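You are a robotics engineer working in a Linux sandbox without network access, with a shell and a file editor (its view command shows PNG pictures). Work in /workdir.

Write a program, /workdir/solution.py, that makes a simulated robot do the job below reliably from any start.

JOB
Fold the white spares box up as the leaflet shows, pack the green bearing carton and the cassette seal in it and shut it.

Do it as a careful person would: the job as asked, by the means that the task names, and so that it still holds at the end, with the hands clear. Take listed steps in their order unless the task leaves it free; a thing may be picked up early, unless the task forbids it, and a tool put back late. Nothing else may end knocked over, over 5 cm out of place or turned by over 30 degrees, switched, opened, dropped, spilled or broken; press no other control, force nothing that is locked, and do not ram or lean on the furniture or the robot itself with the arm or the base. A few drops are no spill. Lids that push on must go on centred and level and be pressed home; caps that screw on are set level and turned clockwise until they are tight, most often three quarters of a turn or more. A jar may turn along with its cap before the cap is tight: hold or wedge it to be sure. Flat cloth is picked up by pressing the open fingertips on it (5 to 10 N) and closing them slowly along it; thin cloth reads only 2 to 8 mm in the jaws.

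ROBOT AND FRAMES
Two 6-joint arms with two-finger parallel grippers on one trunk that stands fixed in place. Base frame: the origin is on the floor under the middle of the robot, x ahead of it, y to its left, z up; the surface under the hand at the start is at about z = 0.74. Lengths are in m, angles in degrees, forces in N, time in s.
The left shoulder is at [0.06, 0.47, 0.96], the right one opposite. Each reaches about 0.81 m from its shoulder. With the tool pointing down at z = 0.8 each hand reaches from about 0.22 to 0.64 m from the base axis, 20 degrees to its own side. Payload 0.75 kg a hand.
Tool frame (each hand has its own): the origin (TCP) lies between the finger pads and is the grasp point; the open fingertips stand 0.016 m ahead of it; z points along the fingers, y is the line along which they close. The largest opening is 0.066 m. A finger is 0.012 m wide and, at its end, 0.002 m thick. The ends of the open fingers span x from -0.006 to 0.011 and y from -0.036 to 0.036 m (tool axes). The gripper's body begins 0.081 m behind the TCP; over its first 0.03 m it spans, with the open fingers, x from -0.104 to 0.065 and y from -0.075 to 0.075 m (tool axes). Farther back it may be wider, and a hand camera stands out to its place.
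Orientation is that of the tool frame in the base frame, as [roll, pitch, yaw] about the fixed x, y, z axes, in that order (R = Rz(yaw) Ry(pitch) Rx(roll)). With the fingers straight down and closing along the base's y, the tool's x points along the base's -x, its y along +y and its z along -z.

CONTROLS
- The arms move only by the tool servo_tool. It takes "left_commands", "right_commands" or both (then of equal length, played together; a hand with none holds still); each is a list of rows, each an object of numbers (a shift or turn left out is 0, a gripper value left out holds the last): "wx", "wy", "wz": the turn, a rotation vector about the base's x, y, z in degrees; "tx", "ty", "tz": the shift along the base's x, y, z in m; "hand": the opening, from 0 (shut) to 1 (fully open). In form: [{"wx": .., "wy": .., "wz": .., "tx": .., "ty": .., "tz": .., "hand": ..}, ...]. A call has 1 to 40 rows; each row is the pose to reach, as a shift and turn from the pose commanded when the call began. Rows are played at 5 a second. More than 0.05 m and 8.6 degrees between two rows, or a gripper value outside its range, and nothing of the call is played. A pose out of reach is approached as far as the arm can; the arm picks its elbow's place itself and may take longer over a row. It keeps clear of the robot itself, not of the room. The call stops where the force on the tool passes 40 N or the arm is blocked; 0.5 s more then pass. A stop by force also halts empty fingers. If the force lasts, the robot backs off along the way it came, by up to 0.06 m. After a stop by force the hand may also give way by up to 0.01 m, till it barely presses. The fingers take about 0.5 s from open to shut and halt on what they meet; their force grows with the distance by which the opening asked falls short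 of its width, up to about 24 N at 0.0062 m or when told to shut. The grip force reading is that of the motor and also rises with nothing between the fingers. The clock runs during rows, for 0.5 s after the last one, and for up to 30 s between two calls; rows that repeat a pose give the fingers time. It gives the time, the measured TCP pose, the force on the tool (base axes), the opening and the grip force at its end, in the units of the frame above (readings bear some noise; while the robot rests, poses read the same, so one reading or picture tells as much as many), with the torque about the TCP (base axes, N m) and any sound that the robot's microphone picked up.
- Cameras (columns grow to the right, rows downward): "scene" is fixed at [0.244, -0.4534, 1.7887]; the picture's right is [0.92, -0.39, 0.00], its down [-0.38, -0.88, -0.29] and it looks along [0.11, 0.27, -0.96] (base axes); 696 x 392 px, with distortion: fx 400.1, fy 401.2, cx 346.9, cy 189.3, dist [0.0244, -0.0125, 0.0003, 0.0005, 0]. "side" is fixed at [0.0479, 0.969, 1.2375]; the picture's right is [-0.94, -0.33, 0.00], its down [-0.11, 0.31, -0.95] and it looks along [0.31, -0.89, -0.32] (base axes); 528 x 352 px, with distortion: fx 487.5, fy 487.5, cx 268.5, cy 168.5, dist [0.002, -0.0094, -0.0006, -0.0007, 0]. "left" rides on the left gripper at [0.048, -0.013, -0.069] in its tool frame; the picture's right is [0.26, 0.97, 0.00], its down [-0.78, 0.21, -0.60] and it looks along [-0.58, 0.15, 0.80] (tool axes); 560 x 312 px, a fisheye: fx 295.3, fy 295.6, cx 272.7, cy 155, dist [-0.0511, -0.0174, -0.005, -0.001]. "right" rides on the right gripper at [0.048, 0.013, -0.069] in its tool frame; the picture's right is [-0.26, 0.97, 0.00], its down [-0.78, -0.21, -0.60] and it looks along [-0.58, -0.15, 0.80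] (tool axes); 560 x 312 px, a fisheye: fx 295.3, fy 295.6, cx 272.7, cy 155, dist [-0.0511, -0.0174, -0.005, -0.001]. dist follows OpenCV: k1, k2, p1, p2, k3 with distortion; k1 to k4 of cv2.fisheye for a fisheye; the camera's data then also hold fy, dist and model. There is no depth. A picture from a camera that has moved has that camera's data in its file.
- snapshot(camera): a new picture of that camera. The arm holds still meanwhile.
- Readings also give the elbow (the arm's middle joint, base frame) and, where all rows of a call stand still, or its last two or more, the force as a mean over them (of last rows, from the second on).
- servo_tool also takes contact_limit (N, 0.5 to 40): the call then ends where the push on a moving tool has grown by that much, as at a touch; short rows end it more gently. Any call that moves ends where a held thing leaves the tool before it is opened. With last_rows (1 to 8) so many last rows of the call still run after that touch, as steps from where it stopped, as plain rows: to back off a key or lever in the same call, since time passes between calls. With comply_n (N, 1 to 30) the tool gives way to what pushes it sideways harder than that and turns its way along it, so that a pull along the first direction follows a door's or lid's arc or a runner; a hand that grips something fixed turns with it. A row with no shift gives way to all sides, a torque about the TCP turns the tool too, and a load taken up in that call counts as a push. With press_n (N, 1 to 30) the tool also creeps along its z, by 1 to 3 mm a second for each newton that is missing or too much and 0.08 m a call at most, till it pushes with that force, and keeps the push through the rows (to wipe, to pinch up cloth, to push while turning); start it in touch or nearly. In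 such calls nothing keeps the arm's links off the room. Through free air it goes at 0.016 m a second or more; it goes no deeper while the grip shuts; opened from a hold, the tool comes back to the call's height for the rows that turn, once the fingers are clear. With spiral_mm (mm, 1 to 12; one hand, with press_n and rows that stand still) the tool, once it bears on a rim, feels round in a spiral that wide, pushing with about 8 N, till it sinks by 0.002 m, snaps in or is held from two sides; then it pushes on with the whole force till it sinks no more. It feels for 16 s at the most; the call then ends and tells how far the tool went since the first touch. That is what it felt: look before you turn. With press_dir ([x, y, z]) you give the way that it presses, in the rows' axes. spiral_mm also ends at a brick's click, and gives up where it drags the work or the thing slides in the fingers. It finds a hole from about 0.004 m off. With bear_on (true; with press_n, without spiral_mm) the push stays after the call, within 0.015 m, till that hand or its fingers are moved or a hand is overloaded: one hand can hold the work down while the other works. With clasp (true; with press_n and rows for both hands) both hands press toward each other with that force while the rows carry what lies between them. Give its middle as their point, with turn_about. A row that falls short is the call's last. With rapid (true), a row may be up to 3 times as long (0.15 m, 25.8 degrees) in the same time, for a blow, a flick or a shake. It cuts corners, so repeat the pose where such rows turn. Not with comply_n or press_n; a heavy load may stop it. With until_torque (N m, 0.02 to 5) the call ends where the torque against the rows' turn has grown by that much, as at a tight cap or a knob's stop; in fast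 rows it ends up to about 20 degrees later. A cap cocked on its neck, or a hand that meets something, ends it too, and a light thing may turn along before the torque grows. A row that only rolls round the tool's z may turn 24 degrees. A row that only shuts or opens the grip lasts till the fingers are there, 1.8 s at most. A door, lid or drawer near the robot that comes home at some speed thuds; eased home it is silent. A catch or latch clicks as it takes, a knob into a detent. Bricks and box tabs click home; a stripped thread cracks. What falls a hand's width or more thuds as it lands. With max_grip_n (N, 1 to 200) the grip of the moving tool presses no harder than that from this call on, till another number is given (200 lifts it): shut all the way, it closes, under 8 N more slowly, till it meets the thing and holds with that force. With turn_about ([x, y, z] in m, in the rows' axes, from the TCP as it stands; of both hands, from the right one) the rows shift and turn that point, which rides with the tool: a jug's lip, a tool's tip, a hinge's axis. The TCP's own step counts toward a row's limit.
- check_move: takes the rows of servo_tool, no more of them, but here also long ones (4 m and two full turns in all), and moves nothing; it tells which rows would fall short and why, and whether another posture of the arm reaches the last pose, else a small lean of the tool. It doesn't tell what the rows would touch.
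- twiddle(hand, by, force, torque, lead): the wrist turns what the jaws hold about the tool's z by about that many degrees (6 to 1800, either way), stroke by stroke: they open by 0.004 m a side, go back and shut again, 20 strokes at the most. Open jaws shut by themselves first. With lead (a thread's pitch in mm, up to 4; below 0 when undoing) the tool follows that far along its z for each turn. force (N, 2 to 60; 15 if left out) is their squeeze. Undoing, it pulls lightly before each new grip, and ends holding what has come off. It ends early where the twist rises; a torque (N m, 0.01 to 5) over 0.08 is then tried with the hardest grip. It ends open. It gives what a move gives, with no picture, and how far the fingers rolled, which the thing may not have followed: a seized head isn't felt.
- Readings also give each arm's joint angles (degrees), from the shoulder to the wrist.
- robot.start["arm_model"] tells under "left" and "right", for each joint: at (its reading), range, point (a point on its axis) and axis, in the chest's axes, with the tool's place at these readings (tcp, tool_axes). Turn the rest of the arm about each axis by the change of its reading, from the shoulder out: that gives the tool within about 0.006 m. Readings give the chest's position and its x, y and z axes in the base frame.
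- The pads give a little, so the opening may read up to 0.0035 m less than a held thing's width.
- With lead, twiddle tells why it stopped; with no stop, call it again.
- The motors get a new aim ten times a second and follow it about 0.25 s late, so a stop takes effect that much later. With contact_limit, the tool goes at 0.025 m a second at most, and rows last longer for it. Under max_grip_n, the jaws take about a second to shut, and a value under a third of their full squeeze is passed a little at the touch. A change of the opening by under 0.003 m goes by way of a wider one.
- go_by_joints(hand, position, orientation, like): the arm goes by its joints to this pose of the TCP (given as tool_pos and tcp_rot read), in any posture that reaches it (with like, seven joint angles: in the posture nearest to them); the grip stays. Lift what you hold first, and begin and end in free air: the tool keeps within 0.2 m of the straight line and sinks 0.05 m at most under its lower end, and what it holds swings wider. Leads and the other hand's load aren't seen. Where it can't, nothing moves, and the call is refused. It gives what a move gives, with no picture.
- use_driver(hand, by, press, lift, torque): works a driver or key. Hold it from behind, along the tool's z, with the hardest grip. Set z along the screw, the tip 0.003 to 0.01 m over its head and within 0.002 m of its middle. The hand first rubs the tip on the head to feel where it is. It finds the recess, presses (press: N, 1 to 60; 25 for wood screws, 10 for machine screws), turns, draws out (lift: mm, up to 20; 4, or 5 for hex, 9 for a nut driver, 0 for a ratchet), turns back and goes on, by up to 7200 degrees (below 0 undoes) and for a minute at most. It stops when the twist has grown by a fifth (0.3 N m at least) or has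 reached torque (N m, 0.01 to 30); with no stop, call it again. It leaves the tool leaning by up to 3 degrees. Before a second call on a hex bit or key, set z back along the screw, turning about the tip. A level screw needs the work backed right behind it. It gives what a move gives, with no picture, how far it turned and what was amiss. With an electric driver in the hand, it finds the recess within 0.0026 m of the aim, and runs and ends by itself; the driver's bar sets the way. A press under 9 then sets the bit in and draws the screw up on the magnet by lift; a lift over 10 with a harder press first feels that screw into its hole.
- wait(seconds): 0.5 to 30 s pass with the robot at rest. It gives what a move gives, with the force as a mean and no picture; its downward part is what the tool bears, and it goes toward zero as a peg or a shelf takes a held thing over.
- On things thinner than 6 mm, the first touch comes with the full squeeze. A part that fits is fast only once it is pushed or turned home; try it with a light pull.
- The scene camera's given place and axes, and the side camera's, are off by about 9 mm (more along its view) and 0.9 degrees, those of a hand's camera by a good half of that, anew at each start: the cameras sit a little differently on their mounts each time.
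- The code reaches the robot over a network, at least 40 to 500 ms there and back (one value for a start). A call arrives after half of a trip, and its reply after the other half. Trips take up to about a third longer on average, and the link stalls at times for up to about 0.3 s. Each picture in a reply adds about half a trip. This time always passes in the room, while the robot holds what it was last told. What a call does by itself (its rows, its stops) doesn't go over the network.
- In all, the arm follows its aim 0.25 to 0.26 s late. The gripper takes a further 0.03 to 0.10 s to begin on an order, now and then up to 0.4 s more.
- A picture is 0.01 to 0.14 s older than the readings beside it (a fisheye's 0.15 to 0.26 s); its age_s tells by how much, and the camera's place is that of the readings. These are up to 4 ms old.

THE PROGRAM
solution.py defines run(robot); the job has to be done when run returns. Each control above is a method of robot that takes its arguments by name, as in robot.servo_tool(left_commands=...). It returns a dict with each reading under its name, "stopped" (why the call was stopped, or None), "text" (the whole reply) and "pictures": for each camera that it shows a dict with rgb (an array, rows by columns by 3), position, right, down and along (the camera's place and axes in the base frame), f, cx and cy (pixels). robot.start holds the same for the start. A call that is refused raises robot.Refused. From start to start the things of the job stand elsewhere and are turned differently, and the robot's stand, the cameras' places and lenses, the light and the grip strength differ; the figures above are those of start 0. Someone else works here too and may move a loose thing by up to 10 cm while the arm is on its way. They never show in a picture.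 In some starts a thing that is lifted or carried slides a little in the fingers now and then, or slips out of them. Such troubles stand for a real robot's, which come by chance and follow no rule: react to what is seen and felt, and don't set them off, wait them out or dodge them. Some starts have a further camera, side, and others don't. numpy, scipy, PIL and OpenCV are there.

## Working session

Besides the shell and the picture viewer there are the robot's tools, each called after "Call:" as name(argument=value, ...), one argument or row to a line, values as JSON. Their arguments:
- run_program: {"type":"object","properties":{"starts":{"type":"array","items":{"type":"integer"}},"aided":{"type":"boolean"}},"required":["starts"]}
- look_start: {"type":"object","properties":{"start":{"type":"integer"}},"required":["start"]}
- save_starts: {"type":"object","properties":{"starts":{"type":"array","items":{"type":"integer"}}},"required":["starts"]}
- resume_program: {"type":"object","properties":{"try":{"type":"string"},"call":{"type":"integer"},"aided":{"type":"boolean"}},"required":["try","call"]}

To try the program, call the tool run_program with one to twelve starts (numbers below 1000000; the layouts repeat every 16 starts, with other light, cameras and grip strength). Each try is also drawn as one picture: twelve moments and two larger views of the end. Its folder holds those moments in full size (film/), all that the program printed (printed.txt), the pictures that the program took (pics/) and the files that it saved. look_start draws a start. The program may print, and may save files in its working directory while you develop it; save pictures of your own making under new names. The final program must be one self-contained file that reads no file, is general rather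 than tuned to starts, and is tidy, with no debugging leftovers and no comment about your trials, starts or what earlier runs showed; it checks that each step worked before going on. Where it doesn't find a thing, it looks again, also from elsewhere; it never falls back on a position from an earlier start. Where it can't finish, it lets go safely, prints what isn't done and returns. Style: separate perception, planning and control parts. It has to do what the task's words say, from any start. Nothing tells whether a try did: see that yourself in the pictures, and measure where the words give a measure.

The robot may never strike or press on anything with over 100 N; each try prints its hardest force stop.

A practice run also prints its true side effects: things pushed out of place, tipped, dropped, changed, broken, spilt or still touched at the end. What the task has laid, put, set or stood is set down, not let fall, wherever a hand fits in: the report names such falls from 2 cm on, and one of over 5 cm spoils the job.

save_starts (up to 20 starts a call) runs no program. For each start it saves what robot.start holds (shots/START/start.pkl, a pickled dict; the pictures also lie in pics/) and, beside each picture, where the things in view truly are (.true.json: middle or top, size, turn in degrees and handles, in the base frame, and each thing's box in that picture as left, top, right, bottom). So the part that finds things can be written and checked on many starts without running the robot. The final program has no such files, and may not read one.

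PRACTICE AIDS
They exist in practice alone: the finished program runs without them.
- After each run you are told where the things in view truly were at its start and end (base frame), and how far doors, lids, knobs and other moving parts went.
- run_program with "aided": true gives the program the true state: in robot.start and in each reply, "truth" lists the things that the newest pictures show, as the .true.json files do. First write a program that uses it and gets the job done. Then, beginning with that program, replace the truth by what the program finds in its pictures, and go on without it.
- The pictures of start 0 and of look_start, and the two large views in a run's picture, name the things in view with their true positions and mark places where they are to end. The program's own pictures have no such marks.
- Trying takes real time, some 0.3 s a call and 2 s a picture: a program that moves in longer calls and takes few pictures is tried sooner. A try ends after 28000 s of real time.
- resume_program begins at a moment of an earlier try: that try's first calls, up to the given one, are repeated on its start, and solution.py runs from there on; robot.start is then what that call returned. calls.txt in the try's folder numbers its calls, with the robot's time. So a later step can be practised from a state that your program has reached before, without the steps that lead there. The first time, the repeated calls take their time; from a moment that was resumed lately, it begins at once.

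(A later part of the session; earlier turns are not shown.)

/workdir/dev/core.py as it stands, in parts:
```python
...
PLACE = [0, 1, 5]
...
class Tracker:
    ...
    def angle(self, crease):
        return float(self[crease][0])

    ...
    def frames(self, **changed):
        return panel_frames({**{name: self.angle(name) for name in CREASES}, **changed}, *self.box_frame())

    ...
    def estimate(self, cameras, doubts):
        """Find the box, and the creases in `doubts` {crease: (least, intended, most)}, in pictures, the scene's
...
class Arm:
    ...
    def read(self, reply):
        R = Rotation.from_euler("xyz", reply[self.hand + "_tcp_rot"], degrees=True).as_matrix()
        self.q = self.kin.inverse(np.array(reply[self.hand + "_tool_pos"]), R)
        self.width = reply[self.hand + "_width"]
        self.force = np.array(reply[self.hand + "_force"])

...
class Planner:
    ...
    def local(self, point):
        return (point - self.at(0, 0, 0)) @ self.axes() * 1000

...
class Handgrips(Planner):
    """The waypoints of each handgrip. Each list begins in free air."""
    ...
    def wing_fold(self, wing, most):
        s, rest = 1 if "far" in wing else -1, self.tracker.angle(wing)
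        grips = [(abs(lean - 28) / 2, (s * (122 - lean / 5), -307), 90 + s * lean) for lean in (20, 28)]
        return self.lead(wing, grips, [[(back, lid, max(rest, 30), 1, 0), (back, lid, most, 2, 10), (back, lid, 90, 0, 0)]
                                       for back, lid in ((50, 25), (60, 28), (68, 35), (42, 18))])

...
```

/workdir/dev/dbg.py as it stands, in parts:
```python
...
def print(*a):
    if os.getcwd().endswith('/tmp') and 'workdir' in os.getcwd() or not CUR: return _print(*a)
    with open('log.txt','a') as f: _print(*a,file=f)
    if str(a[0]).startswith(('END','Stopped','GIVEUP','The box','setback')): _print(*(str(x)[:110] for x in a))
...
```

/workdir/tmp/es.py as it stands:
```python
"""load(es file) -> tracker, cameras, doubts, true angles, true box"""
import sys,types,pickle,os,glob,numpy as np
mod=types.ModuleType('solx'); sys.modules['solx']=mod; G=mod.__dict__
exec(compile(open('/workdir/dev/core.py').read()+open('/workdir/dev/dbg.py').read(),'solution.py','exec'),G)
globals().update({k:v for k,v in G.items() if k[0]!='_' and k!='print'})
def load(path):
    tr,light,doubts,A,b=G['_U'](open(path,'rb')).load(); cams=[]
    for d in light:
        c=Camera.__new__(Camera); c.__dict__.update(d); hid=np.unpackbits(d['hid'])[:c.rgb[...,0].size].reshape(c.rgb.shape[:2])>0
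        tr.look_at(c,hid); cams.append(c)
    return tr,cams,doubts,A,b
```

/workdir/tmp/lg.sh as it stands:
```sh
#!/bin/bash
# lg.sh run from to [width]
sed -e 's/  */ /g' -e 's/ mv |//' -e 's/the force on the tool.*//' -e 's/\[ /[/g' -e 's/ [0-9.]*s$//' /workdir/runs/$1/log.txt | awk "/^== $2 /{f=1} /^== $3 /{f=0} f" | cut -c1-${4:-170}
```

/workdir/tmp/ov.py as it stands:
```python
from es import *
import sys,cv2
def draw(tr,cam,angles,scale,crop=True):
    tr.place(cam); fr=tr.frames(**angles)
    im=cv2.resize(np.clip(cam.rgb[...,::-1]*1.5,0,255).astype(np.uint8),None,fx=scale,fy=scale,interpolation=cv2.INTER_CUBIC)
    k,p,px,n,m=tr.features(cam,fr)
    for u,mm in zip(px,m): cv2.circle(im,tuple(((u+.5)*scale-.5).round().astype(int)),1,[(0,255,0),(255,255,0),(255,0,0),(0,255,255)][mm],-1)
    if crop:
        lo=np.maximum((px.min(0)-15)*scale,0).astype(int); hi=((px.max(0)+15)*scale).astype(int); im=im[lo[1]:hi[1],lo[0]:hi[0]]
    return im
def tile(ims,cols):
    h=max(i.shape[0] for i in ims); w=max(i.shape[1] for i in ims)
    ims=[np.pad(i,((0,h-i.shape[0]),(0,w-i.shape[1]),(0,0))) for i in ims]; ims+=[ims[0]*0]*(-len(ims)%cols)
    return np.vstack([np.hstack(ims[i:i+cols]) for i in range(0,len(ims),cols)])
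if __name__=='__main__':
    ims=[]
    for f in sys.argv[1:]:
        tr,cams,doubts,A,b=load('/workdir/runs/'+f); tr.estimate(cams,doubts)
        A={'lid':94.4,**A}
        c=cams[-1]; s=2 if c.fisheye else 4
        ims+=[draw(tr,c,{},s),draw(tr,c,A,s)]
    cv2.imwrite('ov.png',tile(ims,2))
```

```bash
cd /workdir && for s in 33 35 37 39 42 44 46 36 40; do echo "--- $s"; tmp/lg.sh 060_start$s 17 99 200 | grep -v "front_stop\|by scene\|^==\|END\|The box" | sed -e 's/ rim=[^ ]*//' -e 's/ inner=[^ ]*//' -e 's/ box \[[^]]*\]//' -e 's/ F\[[^]]*\]//g' -e 's/ \[3[0-9][0-9] -[0-9]* 74[0-9] [0-9]* [0-9]\]//' -e 's/~[0-9.]*//g' -e 's/ [fn]be=[^ ]*//g'| sed -n '3,13p' | cut -c1-110; done
```

```text
--- 33
 542 est s0.86/271 r0.48/33 err [-2. -4.1 -0.3] front=82T89 back=44T38 lid=14T19 nw=94T89
 548 r [1 -92 56] e[0.6 -4.1 -0.5] w52 back=90 lid=52
 554 est s0.49/174 l0.89/55 err [-0.5 -4.4 -0.5] front=82T89 lid=55(0.50)T53 nw=94T89
 560 l [0 58 165] e[-0.2 1.6 -3.9] w58 | r [0 -87 57] e[0.3 3.6 0.4] w52 flap=55 lid=54
 561 l [0 73 122] e[-0.3 -0.3 1.2] w58 | r [0 -87 57] e[0.1 4.5 0.6] w52 flap=64 lid=65
 562 l [0 72 103] e[-0. -0.5 1. ] w48 | r [-1 -83 58] e[-0.5 7.9 1.4] w52 flap=84 lid=70
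 563 l [0 69 92] e[0.2 -0.6 0.8] w42 | r [1 -82 59] e[1.1 8.7 2.4] w52 flap=106 lid=74
 564 l [0 71 80] e[0.1 -0.5 1.2] w42 | r [1 -82 59] e[1.2 8.7 2.4] w52 lid=78
 565 l [0 75 68] e[-0.1 1.4 1.1] w44 | r [1 -82 59] e[1.2 8.9 2.4] w52 flap=98 lid=82
 566 l [0 82 67] e[0. 1.6 -2. ] w47 | r [0 -85 58] e[0.4 5.8 0.7] w52 back=87 flap=91 lid=86
 567 l [-1 89 61] e[-1.4 2.2 -0.3] w60 | r [1 -85 58] e[0.6 5.7 0.8] w52
--- 35
 637 est s0.86/201 r0.30/10 err [-4.2 2.7 1. ]
 640 r [1 -93 57] e[0.6 -4.9 -0.2] w51 back=90 lid=50
 647 est s0.87/100 l0.79/39 err [-0.6 3. 0.5] lid=55(0.91)T54
 649 l [1 61 162] e[1. 3.1 -4.8] w57 | r [-3 -87 57] e[-1.5 5.4 0.6] w52 lid=54
 650 l [1 76 119] e[0.7 2.8 -0.6] w57 | r [-3 -86 58] e[-1.9 5.7 0.8] w51 flap=61 lid=65
 651 l [1 74 102] e[1. 1.3 -0.3] w48 | r [-3 -85 59] e[-1.3 7.3 1.9] w52 flap=78 lid=69
 652 l [1 70 90] e[1.3 0.9 -0.7] w42 | r [-2 -84 59] e[-0.8 8.1 2.1] w52 flap=99 lid=74
 653 l [1 73 79] e[1.2 1.2 0.1] w42 | r [-2 -84 59] e[-0.8 8.1 2.1] w52 lid=77
 654 l [2 74 67] e[1.9 0.3 0.5] w43 | r [-2 -84 59] e[-0.7 8.5 2.1] w52 lid=80
 655 l [1 81 67] e[1.2 1.1 -1.8] w48 | r [-3 -86 58] e[-1.5 5.9 0.8] w51 back=87 flap=91 lid=86
 656 l [0 89 60] e[0.2 2.5 -0.5] w60 | r [-3 -86 57] e[-1.7 5.8 0.6] w51 lid=87
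--- 37
 549 est s0.87/278 r0.50/24 err [-5.2 -0.9 1.1] fw=96T90
 551 r [1 -95 57] e[1.1 -6.9 0.6] w51 back=90 lid=48
 557 est s0.83/147 l0.96/72 err [1.4 -2.6 -0.2] front=67T89 lid=57(0.94)T53 fw=96T90
 559 l [2 63 157] e[2.1 2.5 -3.5] w58 | r [-3 -85 57] e[-1.9 5.1 -0. ] w52 flap=63 lid=54
 560 l [1 76 119] e[1.4 2.4 -1. ] w57 | r [-5 -83 57] e[-3.1 7.8 -0.2] w51 flap=70 lid=64
 561 l [1 72 102] e[1. 0.2 0.2] w49 | r [-5 -81 57] e[-3. 9.7 0.2] w52 flap=87 lid=70
 562 l [2 70 91] e[1.7 0.3 0.2] w42 | r [-5 -80 57] e[-2.9 10.2 0.4] w52 flap=111 lid=75
 563 l [1 72 79] e[0.9 0.4 0. ] w42 | r [-5 -80 57] e[-2.9 10.2 0.3] w52 back=89 lid=80
 564 l [0 75 66] e[0.4 0.7 -0.5] w43 | r [-4 -80 57] e[-2.7 10.4 0.4] w52 flap=106 lid=84
 565 l [1 80 68] e[0.8 0.1 -0.8] w47 | r [-6 -81 56] e[-4.2 9.1 -0.9] w51 back=87 flap=91 lid=86
 566 l [-1 90 60] e[-0.6 2.8 -1.4] w60 | r [-6 -81 56] e[-4.3 9. -1. ] w51 lid=88
--- 39
 491 est s0.81/296 r0.44/32 err [-4.5 -2.5 0.4] front=99T89
 493 r [1 -95 55] e[1. -6.8 -1.2] w52 back=90 lid=50
 499 est s0.66/151 l0.49/55 err [0.7 -8.1 -0.1] front=99T89 lid=58(0.54)T50
 501 l [-1 63 152] e[-0.8 2. -7.5] w58 | r [-2 -84 59] e[-1.2 5.5 2.6] w52 flap=77 lid=53
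 502 l [0 73 121] e[-0.5 -0. 1.4] w57 | r [-2 -84 59] e[-1.3 5.8 2.8] w52 back=88 lid=65
 503 l [0 71 101] e[-0. -0.9 -1.1] w49 | r [-2 -80 60] e[-1.5 9.4 3.7] w52 flap=91 lid=72
 504 l [0 69 91] e[-0.3 -0.7 -0.2] w43 | r [-2 -79 61] e[-1.3 10.3 4.2] w52 flap=113 lid=75
 505 l [0 71 79] e[-0.5 -0.4 0.1] w43 | r [-2 -79 61] e[-1.2 10.3 4.2] w52 lid=79
 506 l [0 75 66] e[-0.5 0.9 -0.7] w44 | r [-2 -78 61] e[-1.5 11.2 4.5] w52 back=90 flap=108 lid=82
 507 l [2 82 65] e[1.8 1.2 -3.5] w50 | r [-3 -83 60] e[-2. 6.7 3.6] w52 back=87 flap=90 lid=87
 508 l [1 88 58] e[0.9 1.3 -2.9] w60 | r [-3 -83 60] e[-2. 6.7 3.6] w52 lid=89
--- 42
 495 l [-1 133 31] e[-0.5 0.3 0.6] w60 back=36
 498 est s0.89/281 r0.78/9 err [2.4 -1.6 -0.6]
 lid_swing right room 4 tilt 46 to 90 br 180 tip [0. -199. 26.] table:4(b8) joints:28(b0) (0.0s)
 505 r [-4 -88 55] e[-3.8 0. -1.4] w52 back=91 lid=56
 511 est s0.71/156 l0.96/57 err [6.2 -2.4 -0.5] lid=58(0.85)T56
 513 l [1 64 151] e[0.9 1.6 -4.4] w58 | r [-10 -87 56] e[-3.9 13.1 -1. ] w52 flap=58
 514 l [1 75 119] e[0.6 2. -0.3] w56 | r [-10 -86 56] e[-3.8 13.9 -1.2] w52 flap=65 lid=66
 515 l [1 72 103] e[0.7 -0.8 1. ] w53 | r [-10 -85 57] e[-3.8 15.6 -0. ] w52 flap=81 lid=70
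 516 l [-1 67 91] e[-0.6 -2.3 -0.1] w43 | r [-10 -84 57] e[-3.8 16. 0.5] w52 flap=108 lid=75
 517 l [-1 70 80] e[-0.7 -1.7 0.7] w43 | r [-10 -84 57] e[-3.8 16. 0.5] w52 lid=79
 518 l [-1 72 66] e[-1. -2. -0.5] w43 | r [-10 -84 58] e[-3.8 16.1 0.7] w52 flap=105 lid=83
--- 44
 540 est s0.91/254 r0.26/23 err [-1.9 2.2 0.5]
 544 r [1 -94 57] e[1.2 -6.1 -0.2] w52 back=90 lid=50
 550 est s0.69/128 l0.61/61 err [-0.8 0.8 0.3] lid=58(0.68)T54
 553 l [0 64 148] e[0.4 1.3 -7.9] w58 | r [0 -86 58] e[0.3 5.6 0.8] w52 flap=69 lid=57
 554 l [0 74 116] e[0.2 1.3 -2.4] w56 | r [0 -84 58] e[-0.3 7.6 0.8] w52 flap=72 lid=66
 555 l [0 72 100] e[-0.2 -0.4 -1.7] w50 | r [0 -84 58] e[0.2 8. 1.4] w52 flap=84 lid=71
 556 l [0 69 88] e[0.4 -0.1 -2.6] w42 | r [1 -83 59] e[1.3 8.7 1.8] w53 flap=109 lid=76
 557 l [1 71 76] e[0.5 -0.3 -2.8] w42 | r [1 -83 59] e[1.3 8.7 1.8] w53 lid=80
 558 l [0 74 67] e[-0.3 -0.3 0.1] w44 | r [1 -82 59] e[0.8 10.3 1.9] w53 back=88 flap=107 lid=84
 559 l [1 82 66] e[0.9 1.2 -3.1] w48 | r [0 -84 57] e[-0.2 8.1 0.6] w52 flap=90 lid=87
 560 l [0 88 58] e[-0.4 1. -3. ] w60 | r [0 -84 58] e[-0.2 8.1 0.7] w52 lid=89
--- 46
 707 est s0.88/320 r0.62/16 err [-3.1 -1.3 -0.2]
 709 r [0 -94 55] e[-0.2 -6.1 -1.7] w52 back=90 lid=52
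 716 est s0.78/174 l0.25/59 err [-1.2 -8. -0.1] lid=51(0.62)T47
 718 l [1 50 182] e[0.8 -0.6 3.2] w56 | r [2 -86 61] e[2.1 5.4 4.1] w52 flap=64 lid=47
 719 l [1 73 122] e[1.3 0. 2.7] w56 | r [2 -83 61] e[1.7 7.6 4.5] w52 back=88 flap=74 lid=66
 720 l [1 71 106] e[1.3 -1.6 3.9] w50 | r [1 -81 62] e[0.6 9.9 5.3] w53 back=87 flap=90 lid=71
 721 l [2 67 95] e[1.5 -2.2 4.4] w42 | r [2 -80 63] e[2.3 11.1 6.4] w53 flap=116 lid=74
 722 l [1 69 83] e[0.6 -2. 4.4] w42 | r [2 -80 63] e[2.3 11.1 6.4] w53 flap=118 lid=78
 723 l [1 73 69] e[0.7 -0.7 2.4] w44 | r [2 -79 64] e[2. 12.3 6.9] w53 back=90 flap=113 lid=81
 724 l [0 80 70] e[-0.1 -0.5 1.3] w47 | r [2 -83 62] e[1.8 7.8 5.5] w52 back=87 flap=91 lid=85
 725 l [-1 87 63] e[-0.9 -0. 1.9] w59 | r [2 -83 63] e[1.9 7.7 5.6] w52 lid=87
--- 36
 525 est s0.77/315 r0.51/41 err [-1.5 -5.4 -0.8] front=100T89
 527 r [2 -95 57] e[1.6 -6.8 0. ] w52 back=90 lid=49
 533 est s0.80/161 l0.50/64 err [-0.1 -9.9 -0.1] front=100T89 lid=61(0.63)T53 flap=48T55
 535 l [1 67 146] e[1.5 0.9 -4.3] w59 | r [2 -83 58] e[-0.3 6. 0.9] w52 flap=69 lid=56
 536 l [2 73 121] e[1.6 -0.3 -0.2] w57 | r [2 -83 58] e[0.1 6.2 0.9] w52 flap=74 lid=64
 537 l [2 71 104] e[1.8 -1.1 2.5] w49 | r [3 -82 58] e[0.6 7.7 1.7] w53 flap=92 lid=69
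 538 l [2 68 92] e[1.7 -1. 1. ] w42 | r [2 -81 59] e[0.6 8.8 2.1] w53 flap=115 lid=73
 539 l [1 70 80] e[1.5 -1.1 1.4] w42 | r [2 -81 59] e[0.3 8.8 2.2] w53 flap=117 lid=78
 540 l [2 73 65] e[1.6 -0.6 -1.4] w43 | r [2 -80 59] e[0.3 9.1 2.2] w53 flap=111 lid=82
 541 l [1 80 68] e[0.6 -0.2 -0.6] w48 | r [1 -84 58] e[-0.5 5.5 1.3] w52 back=87 flap=91 lid=85
 542 l [0 88 61] e[0.3 0.9 -0.2] w60 | r [1 -84 58] e[-0.5 5.5 1.2] w52 lid=87
--- 40
 521 est s0.90/244 r0.61/41 err [-0. 2.8 0.2]
 523 r [2 -94 55] e[2.1 -6.1 -1.4] w52 back=90 lid=51
 529 est s0.75/83 l0.54/56 err [3.1 -3.4 0.3] lid=59(0.55)T51
 534 l [3 65 152] e[2.7 1.8 -3.4] w58 | r [-1 -83 58] e[-1.1 5.4 1.6] w52 flap=74 lid=53
 535 l [2 75 121] e[2.1 2.1 0.8] w56 | r [-2 -81 59] e[-1.3 7.6 1.9] w52 flap=76 lid=64
 536 l [1 73 103] e[1.1 0.4 0.7] w52 | r [-2 -79 60] e[-1.3 9.3 2.8] w52 flap=89 lid=70
 537 l [1 69 90] e[0.9 -0.3 -0.3] w42 | r [-1 -78 60] e[-1.1 10.2 3.5] w52 flap=117 lid=74
 538 l [0 72 79] e[0.2 0.3 0. ] w42 | r [-1 -78 60] e[-1.2 10.3 3.5] w52 lid=78
 539 l [0 74 65] e[-0.3 0.2 -1.8] w44 | r [-2 -76 60] e[-1.9 11.7 3.4] w52 flap=114 lid=81
 540 l [1 83 66] e[0.8 2.3 -3.2] w47 | r [-4 -79 60] e[-3.3 9.4 2.7] w52 back=87 flap=91 lid=86
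 541 l [0 88 61] e[-0.4 1.2 -0.4] w59 | r [-3 -79 60] e[-3.2 9.4 2.8] w52
```

```bash
cd /workdir/tmp && cat > ov2.py <<'E'
from ov import *
ims=[]
for f in sys.argv[1:]:
    tr,cams,doubts,A,b=load('/workdir/runs/'+f); tr.estimate(cams,doubts)
    for c in cams: ims.append(draw(tr,c,{},3 if not c.fisheye else 1,crop=not c.fisheye))
cv2.imwrite('ov.png',tile(ims,2))
E
python ov2.py 060_start41/es_539.pkl 060_start46/es_716.pkl 060_start41/es_562.pkl; ls ../runs/060_start41/film; grep -n "^54[0-6]" ../runs/060_start41/calls.txt | cut -c1-200
```

```text
00_0s.png
01_215s.png
02_536s.png
03_895s.png
04_1066s.png
05_1250s.png
06_1433s.png
07_1510s.png
08_1565s.png
09_1698s.png
10_1817s.png
11_1919s.png
540:540 1602.3 s servo_tool
541:541 1603.4 s servo_tool
542:542 1604.7 s servo_tool
543:543 1605.8 s servo_tool
544:544 1606.9 s servo_tool
545:545 1608.8 s servo_tool
546:546 1610.4 s servo_tool
```

View /workdir/tmp/ov.png

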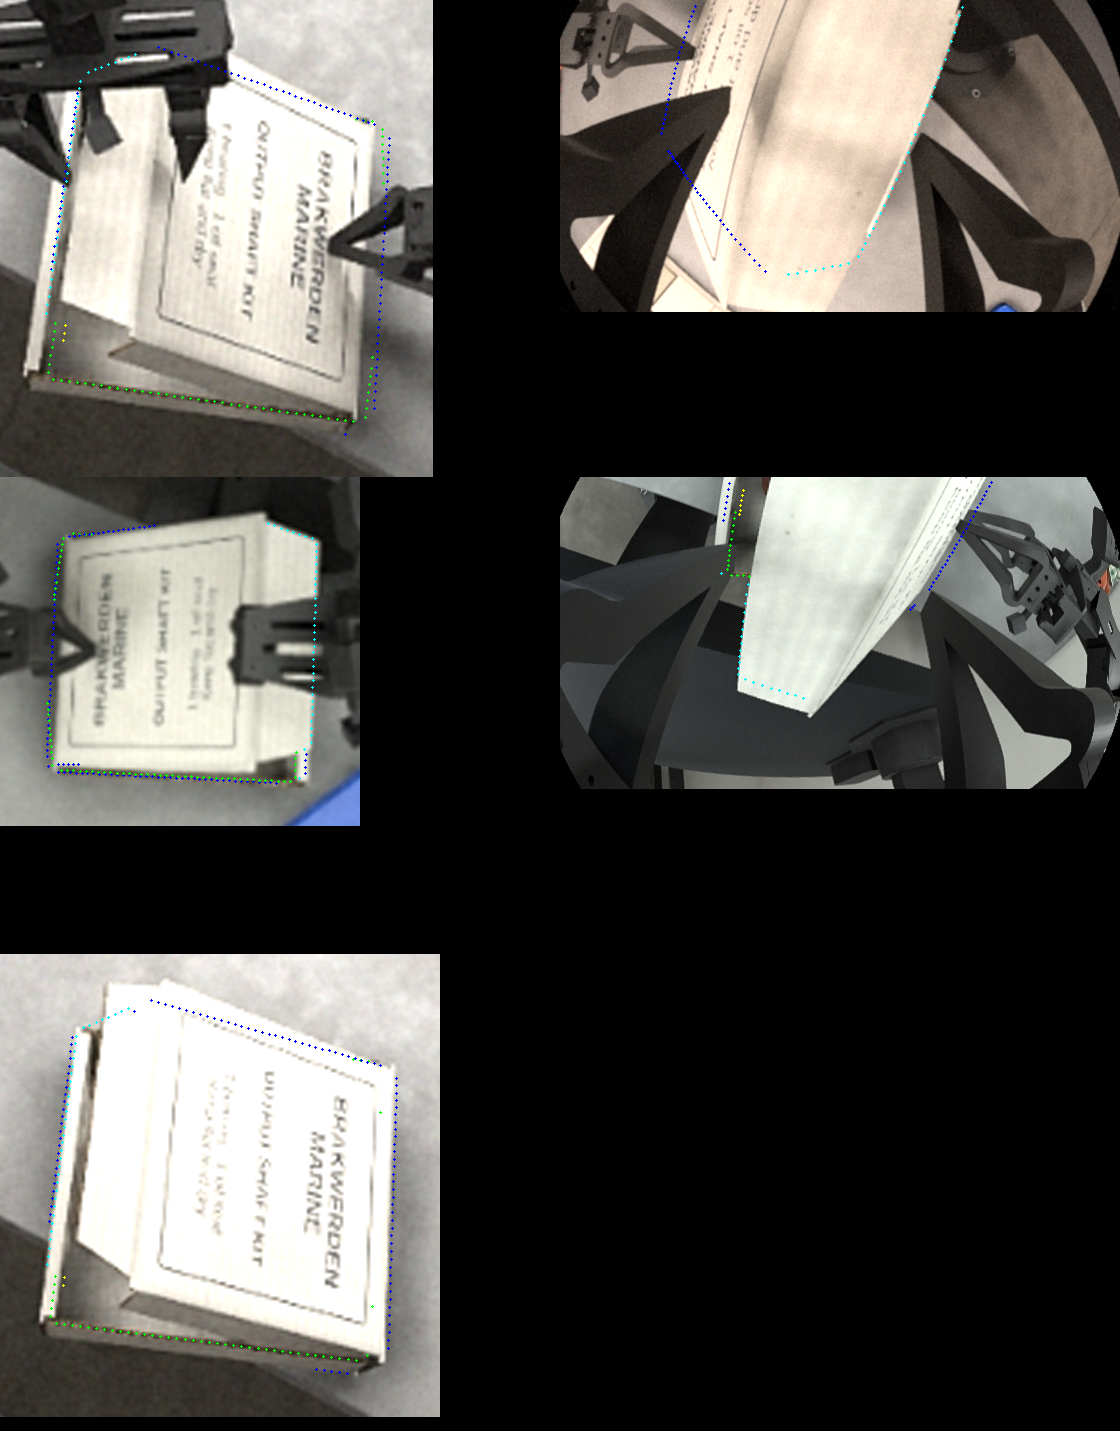

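```bash
cd /workdir && sed -n '/^def hand_balls/,/^class/p' dev/a_geom.py | head -40; cd tmp && cat > t.py <<'E'
import re,glob
from es import *
import es
for d in sorted(glob.glob('/workdir/runs/060_*')):
    L=open(d+'/log.txt').read().split('\n'); out=d[-2:]
    for k,wing in ((12,'far wing'),(13,'near wing')):
        i=[n for n,l in enumerate(L) if l.startswith(f'== {k} ')]
        if not i: continue
        j=next(n for n in range(i[0],len(L)) if ' w36' in L[n]); e=next(L[n] for n in range(j,0,-1) if ' est ' in L[n])
        tr,cams,doubts,A,b=load(d+f'/es_{int(e.split()[0]):03d}.pkl'); tr.estimate(cams,doubts)
        plan=Handgrips(tr.arms,tr); w=plan.wing_fold(wing,158)
        fr=tr.frames(); R=fr['lid'][0].T@w[1].R
        deep=w[10]; 
        out+=f" | {wing[0]} flip {R[2,1]:+.0f} z{R[:2,2].round(2)} deep {plan.local(deep.tip).round()} est {tr.angle('back'):.0f}/{tr.angle('lid'):.0f} T{A['back']:.0f}/{A['lid']:.0f} err {((tr.x[PLACE]-b[[0,1,3]])*[1e3,1e3,1]).round(0)}"
    print(out)
E
OMP_NUM_THREADS=1 python t.py 2>&1 | grep -v "lead right"
```

```text
def hand_balls(hand, width):
    """Balls (x, y, z, radius) in the tool frame that cover the hand."""
    balls = [(0, s * (500 * width + y), z, r) for s in (-1, 1)
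             for y, z, r in ((1, 12, 6), (3, 2, 10), (7, -12, 15), (12, -32, 22), (14, -60, 26))]
    balls += [(x, y, -96, 22) for x in (-14, 14) for y in (-58, -29, 0, 29, 58)]
    balls += [(0, 0, z, 36) for z in (-125, -160, -195)]
    balls += [(-97, 0, -112, 33), (-55, 0, -132, 24), (54, -13 if hand == "left" else 13, -78, 17)]
    return np.array(balls, float) / 1000


class Camera:
Traceback (most recent call last):
  File "/workdir/tmp/t.py", line 14, in <module>
    out+=f" | {wing[0]} flip {R[2,1]:+.0f} z{R[:2,2].round(2)} deep {plan.local(deep.tip).round()} est {tr.angle('back'):.0f}/{tr.angle('lid'):.0f} T{A['back']:.0f}/{A['lid']:.0f} err {((tr.x[PLACE]-b[[0,1,3]])*[1e3,1e3,1]).round(0)}"
                                                                                                                                                                      ~^^^^^^^
KeyError: 'lid'
```

```bash
cd /workdir/tmp && sed -i "s/T{A\['back'\]:.0f}\/{A\['lid'\]:.0f}/T{A.get('back',-1):.0f}\/{A.get('lid',-1):.0f}/" t.py && OMP_NUM_THREADS=1 python t.py 2>&1 | grep -v "lead right" | cut -c1-220
```

```text
32 | f flip +1 z[-0.47  0.88] deep [  69. -165.  192.] est 34/17 T34/-1 err [-2.  3.  1.] | n flip +1 z[0.47 0.88] deep [ -69. -209.  174.] est 34/17 T33/-1 err [-2.  3.  1.]
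33 | f flip +1 z[-0.47  0.88] deep [  70. -165.  192.] est 32/16 T31/-1 err [ 2. -4. -0.] | n flip +1 z[0.47 0.88] deep [ -69. -209.  174.] est 32/14 T30/-1 err [-1. -3.  0.]
35 | f flip +1 z[-0.47  0.88] deep [  70. -165.  192.] est 35/16 T35/-1 err [-3.  3.  1.] | n flip +1 z[0.47 0.88] deep [ -69. -209.  174.] est 35/13 T34/-1 err [-4.  3.  1.]
36 | f flip +1 z[-0.47  0.88] deep [  69. -165.  192.] est 36/12 T32/-1 err [-3. -6.  0.] | n flip +1 z[0.47 0.88] deep [ -69. -209.  174.] est 33/15 T32/-1 err [-1. -6. -0.]
37 | f flip +1 z[-0.47  0.88] deep [  69. -165.  192.] est 34/17 T34/-1 err [-4. -1.  1.] | n flip +1 z[0.47 0.88] deep [ -69. -209.  174.] est 38/11 T33/-1 err [-4. -0.  1.]
39 | f flip +1 z[-0.47  0.88] deep [  70. -165.  192.] est 37/16 T36/-1 err [-3. -2.  0.] | n flip +1 z[0.47 0.88] deep [ -69. -166.  192.] est 36/17 T35/-1 err [-4. -2.  0.]
40 | f flip +1 z[-0.47  0.88] deep [  69. -165.  192.] est 36/10 T33/-1 err [1. 3. 2.] | n flip +1 z[0.47 0.88] deep [ -69. -165.  192.] est 37/10 T31/-1 err [1. 2. 1.]
41 | f flip +1 z[-0.47  0.88] deep [  69. -165.  192.] est 37/15 T35/-1 err [1. 4. 1.] | n flip +1 z[0.47 0.88] deep [ -69. -209.  174.] est 35/16 T34/-1 err [0. 4. 1.]
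42 | f flip +1 z[-0.47  0.88] deep [  69. -165.  192.] est 33/16 T32/-1 err [ 3. -1.  0.] | n flip +1 z[0.47 0.88] deep [ -69. -209.  174.] est 31/18 T31/-1 err [ 2. -1.  0.]
44 | f flip +1 z[-0.47  0.88] deep [  69. -165.  192.] est 36/15 T34/-1 err [-2.  4.  1.] | n flip +1 z[0.47 0.88] deep [ -69. -165.  192.] est 34/17 T33/-1 err [-3.  3.  1.]
45
46 | f flip +1 z[-0.47  0.88] deep [  69. -165.  192.] est 36/18 T36/-1 err [-2. -1. -0.] | n flip +1 z[0.47 0.88] deep [ -69. -209.  174.] est 33/20 T35/-1 err [-3. -2.  0.]
```

```bash
cd /workdir && tmp/lg.sh 060_start45 9 99 190 | sed -e 's/ box \[[^]]*\]//' -e 's/~[0-9.]*//g' | head -64
```

```text
== 9 roll the inner wall over until its tabs click: call 320 t=906.10
 323 est s0.94/230 r0.68/62 err [-0.3 1.4 0.1] far=86T80 near=80T85
 327 r [-98 -21 19] e[-0.7 -1.3 -0.9] F[-4 -3 2] w2 near=87 [423 -249 741 5 0]
 328 r [-97 99 19] e[-0. -1. -0.8] F[-3 -6 3] w2 nfe=84 [414 -130 742 4 0]
 329 r [-98 -20 19] e[-0.1 -0.2 -0.7] F[-3 -6 0] w30 near=85 nfe=82 [414 -130 742 4 0]
 332 est s0.90/319 err [-0.7 1.5 0.3]
 roll left room 3 tilt 23 to -71 br 180 tip [-15. 213. 47.] joints:3(b0) other:10(b19) (0.0s)
 335 est s0.89/256 r1.00/39 err [-0.6 1.5 0.3] near=80T85
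 340 r [-20 -35 5] e[0.4 0.2 0.7] F[0 2 22] w0 [415 -130 741 4 0]
 344 est s0.90/241 l0.41/46 err [-1.1 1.1 0.3] near=80T85
 346 l [-21 85 39] e[-5.5 -2.6 4.8] F[-4 6 16] w60 far=83 ffe=102 front=92 inner=45 near=83 nfe=104 rim=48 [414 -131 741 4 0]
 347 l [-21 82 37] e[-5.8 -4.9 10.8] F[-8 12 20] w53 inner=58 rim=42 [414 -131 741 4 0]
 348 l [-23 95 10] e[-7.8 -3.6 -3.7] F[-5 15 6] w8 far=88 ffe=90 front=90 inner=110 near=88 nfe=90 rim=70 [414 -132 741 4 0]
 352 est s0.97/129 r0.86/7 err [1.1 2.3 -0.4] ffe=78T90 near=81T88 nfe=83T90
 354 r [75 93 54] e[0.4 -3.8 -2.2] F[-2 0 16] w0 [412 -135 742 4 0]
 355 r [76 93 54] e[0.6 -4.1 -2.3] F[7 9 25] w0 [412 -135 742 4 0]
 356 r [76 93 54] e[0.8 -4.4 -2.5] F[4 9 30] w0 [412 -135 742 4 0]
 357 l [-26 96 10] e[-9.9 -6.2 -3.9] F[-3 6 4] w8 inner=108 rim=72 [412 -135 742 4 0]
 358 l [-26 96 9] e[-9.4 -6.6 -5. ] F[2 -2 4] w9 inner=101 rim=80 [412 -135 742 4 0]
 ! 359 ['heard: click, click']
 359 l [-26 96 9] e[-9.5 -6.6 -5.3] F[-4 10 3] w9 inner=99 rim=82 [412 -135 742 4 0]
 360 l [-17 104 8] e[-0.4 1.4 -5.3] F[-2 1 0] w50 inner=92 rim=87 [411 -135 742 4 0]
 365 est s0.80/331 err [-4.1 1.4 0.6] front=82(0.91)
 368 est s0.76/250 r0.43/35 err [-3.9 1.2 0.6] front=81T89 rim=82T88 inner=97T91
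 373 r [-16 -17 5] e[-0.7 0.2 0.5] F[-4 1 28] w0 rim=88 [412 -135 741 4 0]
 377 est s0.79/205 l0.63/54 err [-3.5 1.2 0.4] front=81T89 rim=82T88 inner=97T91
 381 l [-22 95 16] e[-7.4 -6.1 1.7] F[-5 10 3] w12 inner=94 rim=85 [413 -137 741 3 0]
 382 l [-23 96 12] e[-8.1 9.4 -14.8] F[4 -8 -4] w52 [413 -137 741 3 0]
 383 l [-26 95 7] e[-11.4 -3.4 -6.4] F[-6 15 6] w8 [413 -137 741 3 0]
 387 est s0.94/120 r0.46/39 err [-5.1 0.6 1.4] rim=68T86 inner=111T94
 392 r [73 97 55] e[-1.6 0.3 -1.5] F[6 6 14] w0 [411 -141 742 3 0]
 393 r [73 97 55] e[-1.8 -0.2 -1.6] F[-4 0 17] w0 [411 -141 742 3 0]
 394 r [73 96 55] e[-1.6 -0.6 -1.8] F[-2 3 22] w0 [411 -141 742 3 0]
 395 r [73 96 54] e[-1.6 -0.8 -2. ] F[8 11 28] w0 [411 -141 742 3 0]
 396 l [-26 97 7] e[-14.3 -6.9 -6.5] F[0 3 4] w8 [411 -141 742 3 0]
 397 l [-26 97 7] e[-14.3 -7. -6.5] F[-5 11 3] w9 [411 -141 742 3 0]
 398 l [-27 97 7] e[-14.5 -7.1 -6.8] F[-3 9 2] w9 inner=91 rim=89 [411 -141 741 3 0]
 399 l [-30 96 7] e[-17.8 -8.1 -7.2] F[-3 7 4] w10 inner=90 rim=91 [411 -142 741 4 0]
 400 l [-31 95 5] e[-18.9 -8.5 -8.5] F[-2 4 1] w10 inner=88 [411 -142 741 4 0]
 401 l [-31 95 5] e[-19. -8.5 -8.6] F[-2 5 1] w10 rim=93 [411 -142 741 4 0]
 402 l [-31 96 5] e[-19.4 -8.2 -8.8] F[-5 12 2] w12 inner=85 [411 -142 741 4 0]
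 403 l [-31 95 5] e[-19.3 -8.5 -8.8] F[2 -7 4] w8 [411 -142 741 3 0]
 404 l [-32 96 3] e[-20.1 -8.1 -10.5] F[-4 10 1] w9 [411 -142 742 3 0]
 405 l [-32 96 3] e[-19.5 -8. -10.4] F[0 2 1] w11 [411 -142 742 3 0]
 406 l [-31 96 4] e[-19.1 -8.1 -10.2] F[-1 4 1] w13 [411 -142 742 3 0]
 407 l [-31 96 4] e[-19.2 -8.2 -10.1] F[-5 12 0] w8 [410 -142 742 3 0]
 412 est s0.92/123 r0.58/36 err [-4.5 0.6 1. ] rim=68T94 inner=111T86
 415 r [60 95 53] e[0.2 -1.7 -3.5] F[6 7 14] w0 [410 -143 742 3 0]
 416 r [60 95 53] e[0.1 -2.2 -3.7] F[4 7 20] w0 [410 -143 742 3 0]
 417 r [60 95 53] e[0.3 -2.5 -3.8] F[-4 3 26] w0 [410 -143 742 3 0]
 418 r [60 94 53] e[0.3 -2.6 -3.8] F[8 11 30] w0 [410 -143 742 3 0]
 419 l [-32 98 3] e[-19.7 -9.4 -10.5] F[-1 1 1] w8 [410 -143 742 3 0]
 420 l [-32 97 3] e[-19.7 -9.5 -10.4] F[2 -8 3] w9 [410 -143 741 3 0]
 421 l [-32 97 3] e[-19.7 -9.6 -10.4] F[2 -8 2] w9 [410 -144 741 3 0]
 422 l [-32 97 3] e[-20.3 -9.7 -10.7] F[1 -4 1] w10 [409 -144 741 3 0]
 423 l [-32 97 3] e[-20.3 -9.7 -10.7] F[2 -4 1] w10 [409 -144 741 3 0]
 424 l [-33 98 3] e[-21.1 -9.4 -11. ] F[0 1 1] w10 [409 -144 741 3 0]
 425 l [-33 98 5] e[-20.9 -9. -8.9] F[-6 12 3] w12 [409 -144 741 3 0]
 426 l [-33 97 5] e[-20.7 -9.6 -8.9] F[3 -7 4] w8 [409 -144 741 3 0]
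 427 l [-33 97 4] e[-21.3 -9.7 -10.2] F[2 -7 6] w9 [409 -144 741 3 0]
 428 l [-34 98 3] e[-21.5 -9.2 -10.5] F[1 -3 2] w11 [409 -144 741 3 0]
 429 l [-33 98 3] e[-20.8 -9.3 -10.5] F[0 -1 1] w13 [409 -144 741 3 0]
 430 l [-33 98 3] e[-21. -9.3 -10.5] F[-2 5 1] w8 [409 -144 741 3 0]
 434 est s0.90/130 r0.84/49 err [-3.9 1.8 0.4] rim=68T94 inner=111T86 nbe=90T85
```

```bash
cd /workdir && for s in 33 35 37 44 46 32 39 42; do echo "--- $s"; tmp/lg.sh 060_start$s 9 10 200 | sed -e 's/ box \[[^]]*\]//' -e 's/~[0-9.]*//g' -e 's/ \[[34][0-9][0-9] -[0-9]* 74[0-9] -*[0-9]* [0-9]\]//' -e 's/; the commanded.*//' | grep -v "^setback\|r \[-9[0-9] \|r \[-10[0-9] \|^==" | awk '/ l \[/{n++} n>0' | grep -v " w0$\|w50" | cut -c1-125 | head -14; done
```

```text
--- 33
 322 l [-18 89 34] e[-2.9 1.1 -0.2] F[-4 5 8] w60 far=84 ffe=96 front=91 inner=57 near=84 nfe=96 rim=49
 323 l [-19 90 21] e[-3.6 2.9 -5.9] F[-2 4 7] w52 far=86 ffe=94 inner=73 near=86 nfe=94 rim=59
 324 l [-20 97 9] e[-4.5 -1.4 -4.4] F[-6 16 7] w8 far=88 ffe=90 inner=110 near=88 nfe=90 rim=70
 328 est s0.93/147 r0.63/41 err [1.5 -3.8 -0.6] ffe=83T90 nfe=83T90
 335 l [-22 97 9] e[-7.2 -5.6 -4.6] F[1 1 3] w8 inner=108 rim=72
 336 l [-22 97 9] e[-7.2 -5.4 -4.9] F[0 5 1] w8 inner=104 rim=76
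 ! 337 ['heard: click, click']
 337 l [-22 97 9] e[-7.2 -5.4 -5. ] F[-4 8 -1] w9 inner=98 rim=82
 342 est s0.84/375 err [1.5 -3.3 -0.1] front=89(0.51)
 344 est s0.85/374 r0.89/172 err [1.4 -3.3 -0.1] front=88(0.69)
 346 est s0.87/374 r0.78/72 err [1.5 -3.5 -0.1] front=88(0.72)
--- 35
 387 l [-22 86 41] e[-6.7 -1.8 6.3] F[-7 10 18] w60 ffe=104 front=92 inner=50 near=82 nfe=108 rim=40
 388 l [-21 80 40] e[-5.8 -6.7 13.8] F[-8 14 24] w52 far=82 inner=54
 ! 389 stopped in row 12 (left hand): 
 390 l [-24 85 32] e[-0.3 -1. 2. ] F[2 -4 -2] w48 far=86 ffe=89 front=84 inner=88 near=86 nfe=89
 392 r [-21 -35 7] e[-1.9 4.5 2. ] F[3 4 4] w15 far=85 ffe=83 front=51 inner=53 nfe=83 rim=25
 396 est s0.82/341 err [-2.1 2.6 -0.1] front=53(0.71) rim=1(0.67) inner=79(0.67)
 399 est s0.88/286 r0.89/62 err [-1.4 2.9 -0.3] rim=3T25 inner=75T53
 401 r [-19 -37 4] e[-1. -1. -0.5] F[0 2 26] w0 near=85
 405 est s0.86/295 l0.70/23 err [-1.5 2.8 -0.3] rim=3T25 inner=74T53
 410 l [-17 90 31] e[-2. 1. -3.6] F[-4 5 4] w60 ffe=88 front=83 inner=81 nfe=88 rim=35
 411 l [-18 91 18] e[-3. 4.4 -8.5] F[-1 1 6] w53 front=87 inner=95 rim=40
 412 l [-21 97 9] e[-5.7 -1.9 -5.2] F[-6 17 5] w8 far=88 front=90 inner=120 near=88 rim=59
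 416 est s0.95/174 r0.71/34 err [-2.5 3.1 0.8] rim=68T60 inner=111T120 ffe=82T90 nfe=83T90
 419 r [82 97 57] e[-2.8 0.1 0. ] F[3 7 25] w0 rim=60
--- 37
 280 l [-18 86 37] e[-3. -1.6 2.7] F[-2 3 12] w60 ffe=94 front=91 inner=77 near=84 nfe=98 rim=26
 281 l [-18 85 30] e[-3.2 -2.3 3.3] F[-2 4 15] w52 inner=91 nfe=94
 282 l [-20 90 26] e[-4.8 -8.8 12.4] F[-6 16 20] w24 far=86 ffe=90 front=89 inner=112 near=86 nfe=90 rim=38
 287 est s0.96/404 err [-2.7 0.9 0.8] front=50(0.93) rim=27(0.92) inner=61(0.92)
 290 est s0.94/307 r0.73/51 err [-2.2 1. 0.6] rim=27T18
 292 r [-17 -37 4] e[0.4 -1.2 0. ] F[2 4 22] w0 ffe=84 front=51 inner=61 nfe=84 rim=18
 296 est s0.94/287 l0.88/58 err [-2.6 0.3 0.7] rim=25T18
 299 l [-20 99 13] e[-5.2 12.3 -13.2] F[-2 5 12] w52 ffe=83 front=50 inner=61 nfe=83 rim=19
 300 l [-19 97 16] e[-4.1 -1.9 2.4] F[-5 15 11] w15 far=82 ffe=88 front=80 inner=36 near=82 nfe=88 rim=1
 305 est s0.89/393 err [-1.7 0.1 0.5] front=56(0.98) rim=25(0.97) inner=31(0.97)
 308 est s0.84/296 r0.76/50 err [-1.6 0.3 0.5] rim=26T12 inner=30T50 far=87T82
 312 r [-17 -35 4] e[1. 0.8 -0. ] F[-1 1 21] w0 ffe=81 front=51 inner=50 nfe=81
 316 est s0.86/305 l0.10/61 err [-2. 0.7 0.5] rim=26T12 inner=30T50 far=87T82
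 321 l [-15 85 37] e[-0.1 -3. 1.5] F[-2 2 8] w61 ffe=99 front=86 inner=84 nfe=97 rim=22
--- 44
 288 l [-17 85 44] e[-1.6 -2.8 9. ] F[-6 12 20] w60 far=82 ffe=110 front=93 inner=40 near=82 nfe=114 rim=47
 289 l [-16 81 43] e[-1.3 -6.4 16.9] F[-9 18 28] w53 inner=44
 ! 290 stopped in row 4 (left hand): 
 291 r [-17 -54 6] e[-3.3 4.6 1. ] F[-3 -1 3] w16 ffe=90 front=86 inner=47 nfe=89
 295 est s0.89/298 err [-0.7 4.1 0.7] front=52(0.68) rim=48(0.65) inner=6(0.95)
 298 est s0.89/244 r0.86/50 err [-0.2 4.1 0.6] rim=48T26 inner=6T27
 305 est s0.89/299 err [-0.3 3.1 1.1]
 308 est s0.87/258 r1.00/49 err [-0.4 3.1 1.1] rim=45T26 inner=7T27
 314 est s0.91/264 l0.93/41 err [-0.4 4. 1.1] rim=44T26 inner=7T27
 318 l [-15 88 32] e[0.5 0.7 -1.1] F[2 2 9] w60 ffe=94 front=91 inner=71 near=83 nfe=96 rim=39
 319 l [-15 89 23] e[0.1 1.7 -3. ] F[2 -2 9] w53 far=84 inner=86 nfe=93 rim=40
 320 l [-16 94 17] e[-0.9 -4.9 3.3] F[-1 7 12] w16 far=87 ffe=90 inner=114 near=87 nfe=90 rim=54
 325 est s0.99/285 err [-0.1 3.2 0.4] front=51(0.94) rim=32(0.94) inner=63(0.94)
 328 est s0.98/244 r0.60/53 err [-0.2 3.2 0.4]
--- 46
 463 l [-19 86 36] e[-4.1 -1.9 1.3] F[-2 3 9] w60 ffe=95 front=91 inner=69 near=85 nfe=100 rim=33
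 464 l [-20 86 26] e[-4.6 -0.5 -0.7] F[-3 3 10] w52 ffe=93 inner=88 nfe=92
 465 l [-20 92 21] e[-5.1 -6.9 7.3] F[-1 6 15] w20 far=86 ffe=90 front=89 inner=114 near=86 nfe=90 rim=45
 470 est s0.89/393 err [-1.8 -0.6 -0.4] front=50(0.93) rim=28(0.93) inner=63(0.93)
 470 bearing carton by scene: True q0.69 [0.4345 0.0818 -29. ] true ([0.437, 0.084, 0.754], 61.0)
 473 est s0.89/288 r0.00/33 err [-1.7 -0.6 -0.4] rim=27T22
 478 r [-16 -17 4] e[0.1 0.2 0.4] F[-4 -1 26] w0 far=82 ffe=81 front=51 inner=62 nfe=85 rim=22
 482 est s0.88/258 l0.89/70 err [-1.8 -1.1 -0.4]
 484 l [-15 85 50] e[-0.4 -1.1 0.7] F[5 -9 -3] w48 far=80 ffe=88 front=85 inner=69 nfe=89 rim=24
 485 l [-17 96 13] e[-2.2 8.8 -13.5] F[2 -2 6] w52 far=88 front=88 inner=109 rim=36
 486 l [-21 98 7] e[-5.7 -0.9 -7. ] F[-3 13 4] w8 front=90 inner=120 near=88 rim=59
 490 est s0.98/179 r0.71/34 err [-1.5 -0.8 -0.4] rim=68T60 inner=111T120 ffe=80T90 nfe=83T90
 496 r [61 97 57] e[0.6 -0.5 0.1] F[2 6 28] w0 rim=60
 497 r [61 96 56] e[0.7 -0.9 -0.1] F[2 9 34] w0 inner=119
--- 32
 318 l [-21 87 33] e[-5.9 -0.2 -1.2] F[-4 6 10] w60 far=84 ffe=96 front=91 inner=55 near=84 nfe=96 rim=50
 319 l [-21 87 22] e[-6.1 0.4 -4.4] F[0 2 7] w52 far=86 ffe=94 inner=67 near=86 nfe=94 rim=59
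 320 l [-21 97 11] e[-5.8 -2.1 -3.2] F[-7 16 7] w8 far=88 ffe=90 inner=110 near=88 nfe=90 rim=70
 324 est s0.97/169 r0.79/57 err [0.3 3.3 0.2] far=96T88 ffe=83T90 nfe=83T90
 332 l [-24 96 10] e[-7.3 -5.4 -3.7] F[-2 9 2] w9 inner=106 rim=74
 333 l [-24 96 10] e[-7.3 -5.4 -3.8] F[1 -2 0] w9 inner=101 rim=80
 ! 334 ['heard: click, click']
 334 l [-24 96 10] e[-7.2 -5.4 -3.8] F[1 -2 0] w9 inner=98 rim=82
 335 l [-20 100 10] e[-3.1 -1.6 -3.6] F[0 2 0] w49 inner=92 rim=87
 339 est s0.93/345 err [-1. 3.2 0.1] front=88(0.93)
--- 39
 282 l [-20 88 32] e[-5.2 0.4 -2.4] F[-2 2 7] w60 far=84 ffe=95 front=91 inner=57 near=84 nfe=95 rim=52
 283 l [-21 90 18] e[-6.2 2.5 -8. ] F[-5 5 6] w52 far=86 ffe=93 inner=75 near=86 nfe=93 rim=60
 284 l [-22 96 11] e[-6.9 -2.4 -3.1] F[-4 13 6] w8 far=88 ffe=90 inner=109 near=88 nfe=90 rim=71
 288 est s0.98/168 r0.69/36 err [0.3 -0.7 0. ] ffe=84T90
 300 l [-25 96 10] e[-9.4 -5.8 -3.7] F[1 -1 -1] w8
 301 l [-25 96 10] e[-9.5 -5.8 -3.8] F[1 -2 0] w9 inner=106 rim=74
 ! 302 ['heard: click, click']
 302 l [-25 96 10] e[-9.5 -6. -3.8] F[1 -2 0] w9 inner=100 rim=80
 307 est s0.90/312 err [-2.6 -1.1 0.2] front=97(0.90)
--- 42
 294 l [-18 86 41] e[-2.6 -2.1 6.2] F[-5 8 17] w60 ffe=102 front=92 inner=52 near=83 nfe=105 rim=42
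 295 l [-17 81 38] e[-1.7 -6.1 11.7] F[-7 11 20] w53 inner=63 rim=38
 296 l [-19 97 9] e[-3.9 -1.4 -5. ] F[-5 14 7] w8 far=88 ffe=90 front=90 inner=115 near=88 nfe=90 rim=64
 300 est s0.83/166 r0.80/51 err [7. 0.4 -1.1] far=93T88 ffe=82T90 nfe=84T90
 305 r [85 92 56] e[-0.2 -4.5 -0.9] F[0 6 34] w0 inner=111 rim=69
 306 l [-22 97 8] e[-5.6 -3.9 -5.5] F[2 1 2] w9 inner=104 rim=77
 ! 307 ['heard: click, click']
 307 l [-22 97 8] e[-5.9 -4.1 -6. ] F[-3 8 2] w9 inner=101 rim=80
 312 est s0.92/345 err [3.9 -0.6 0. ] front=89(0.78)
```

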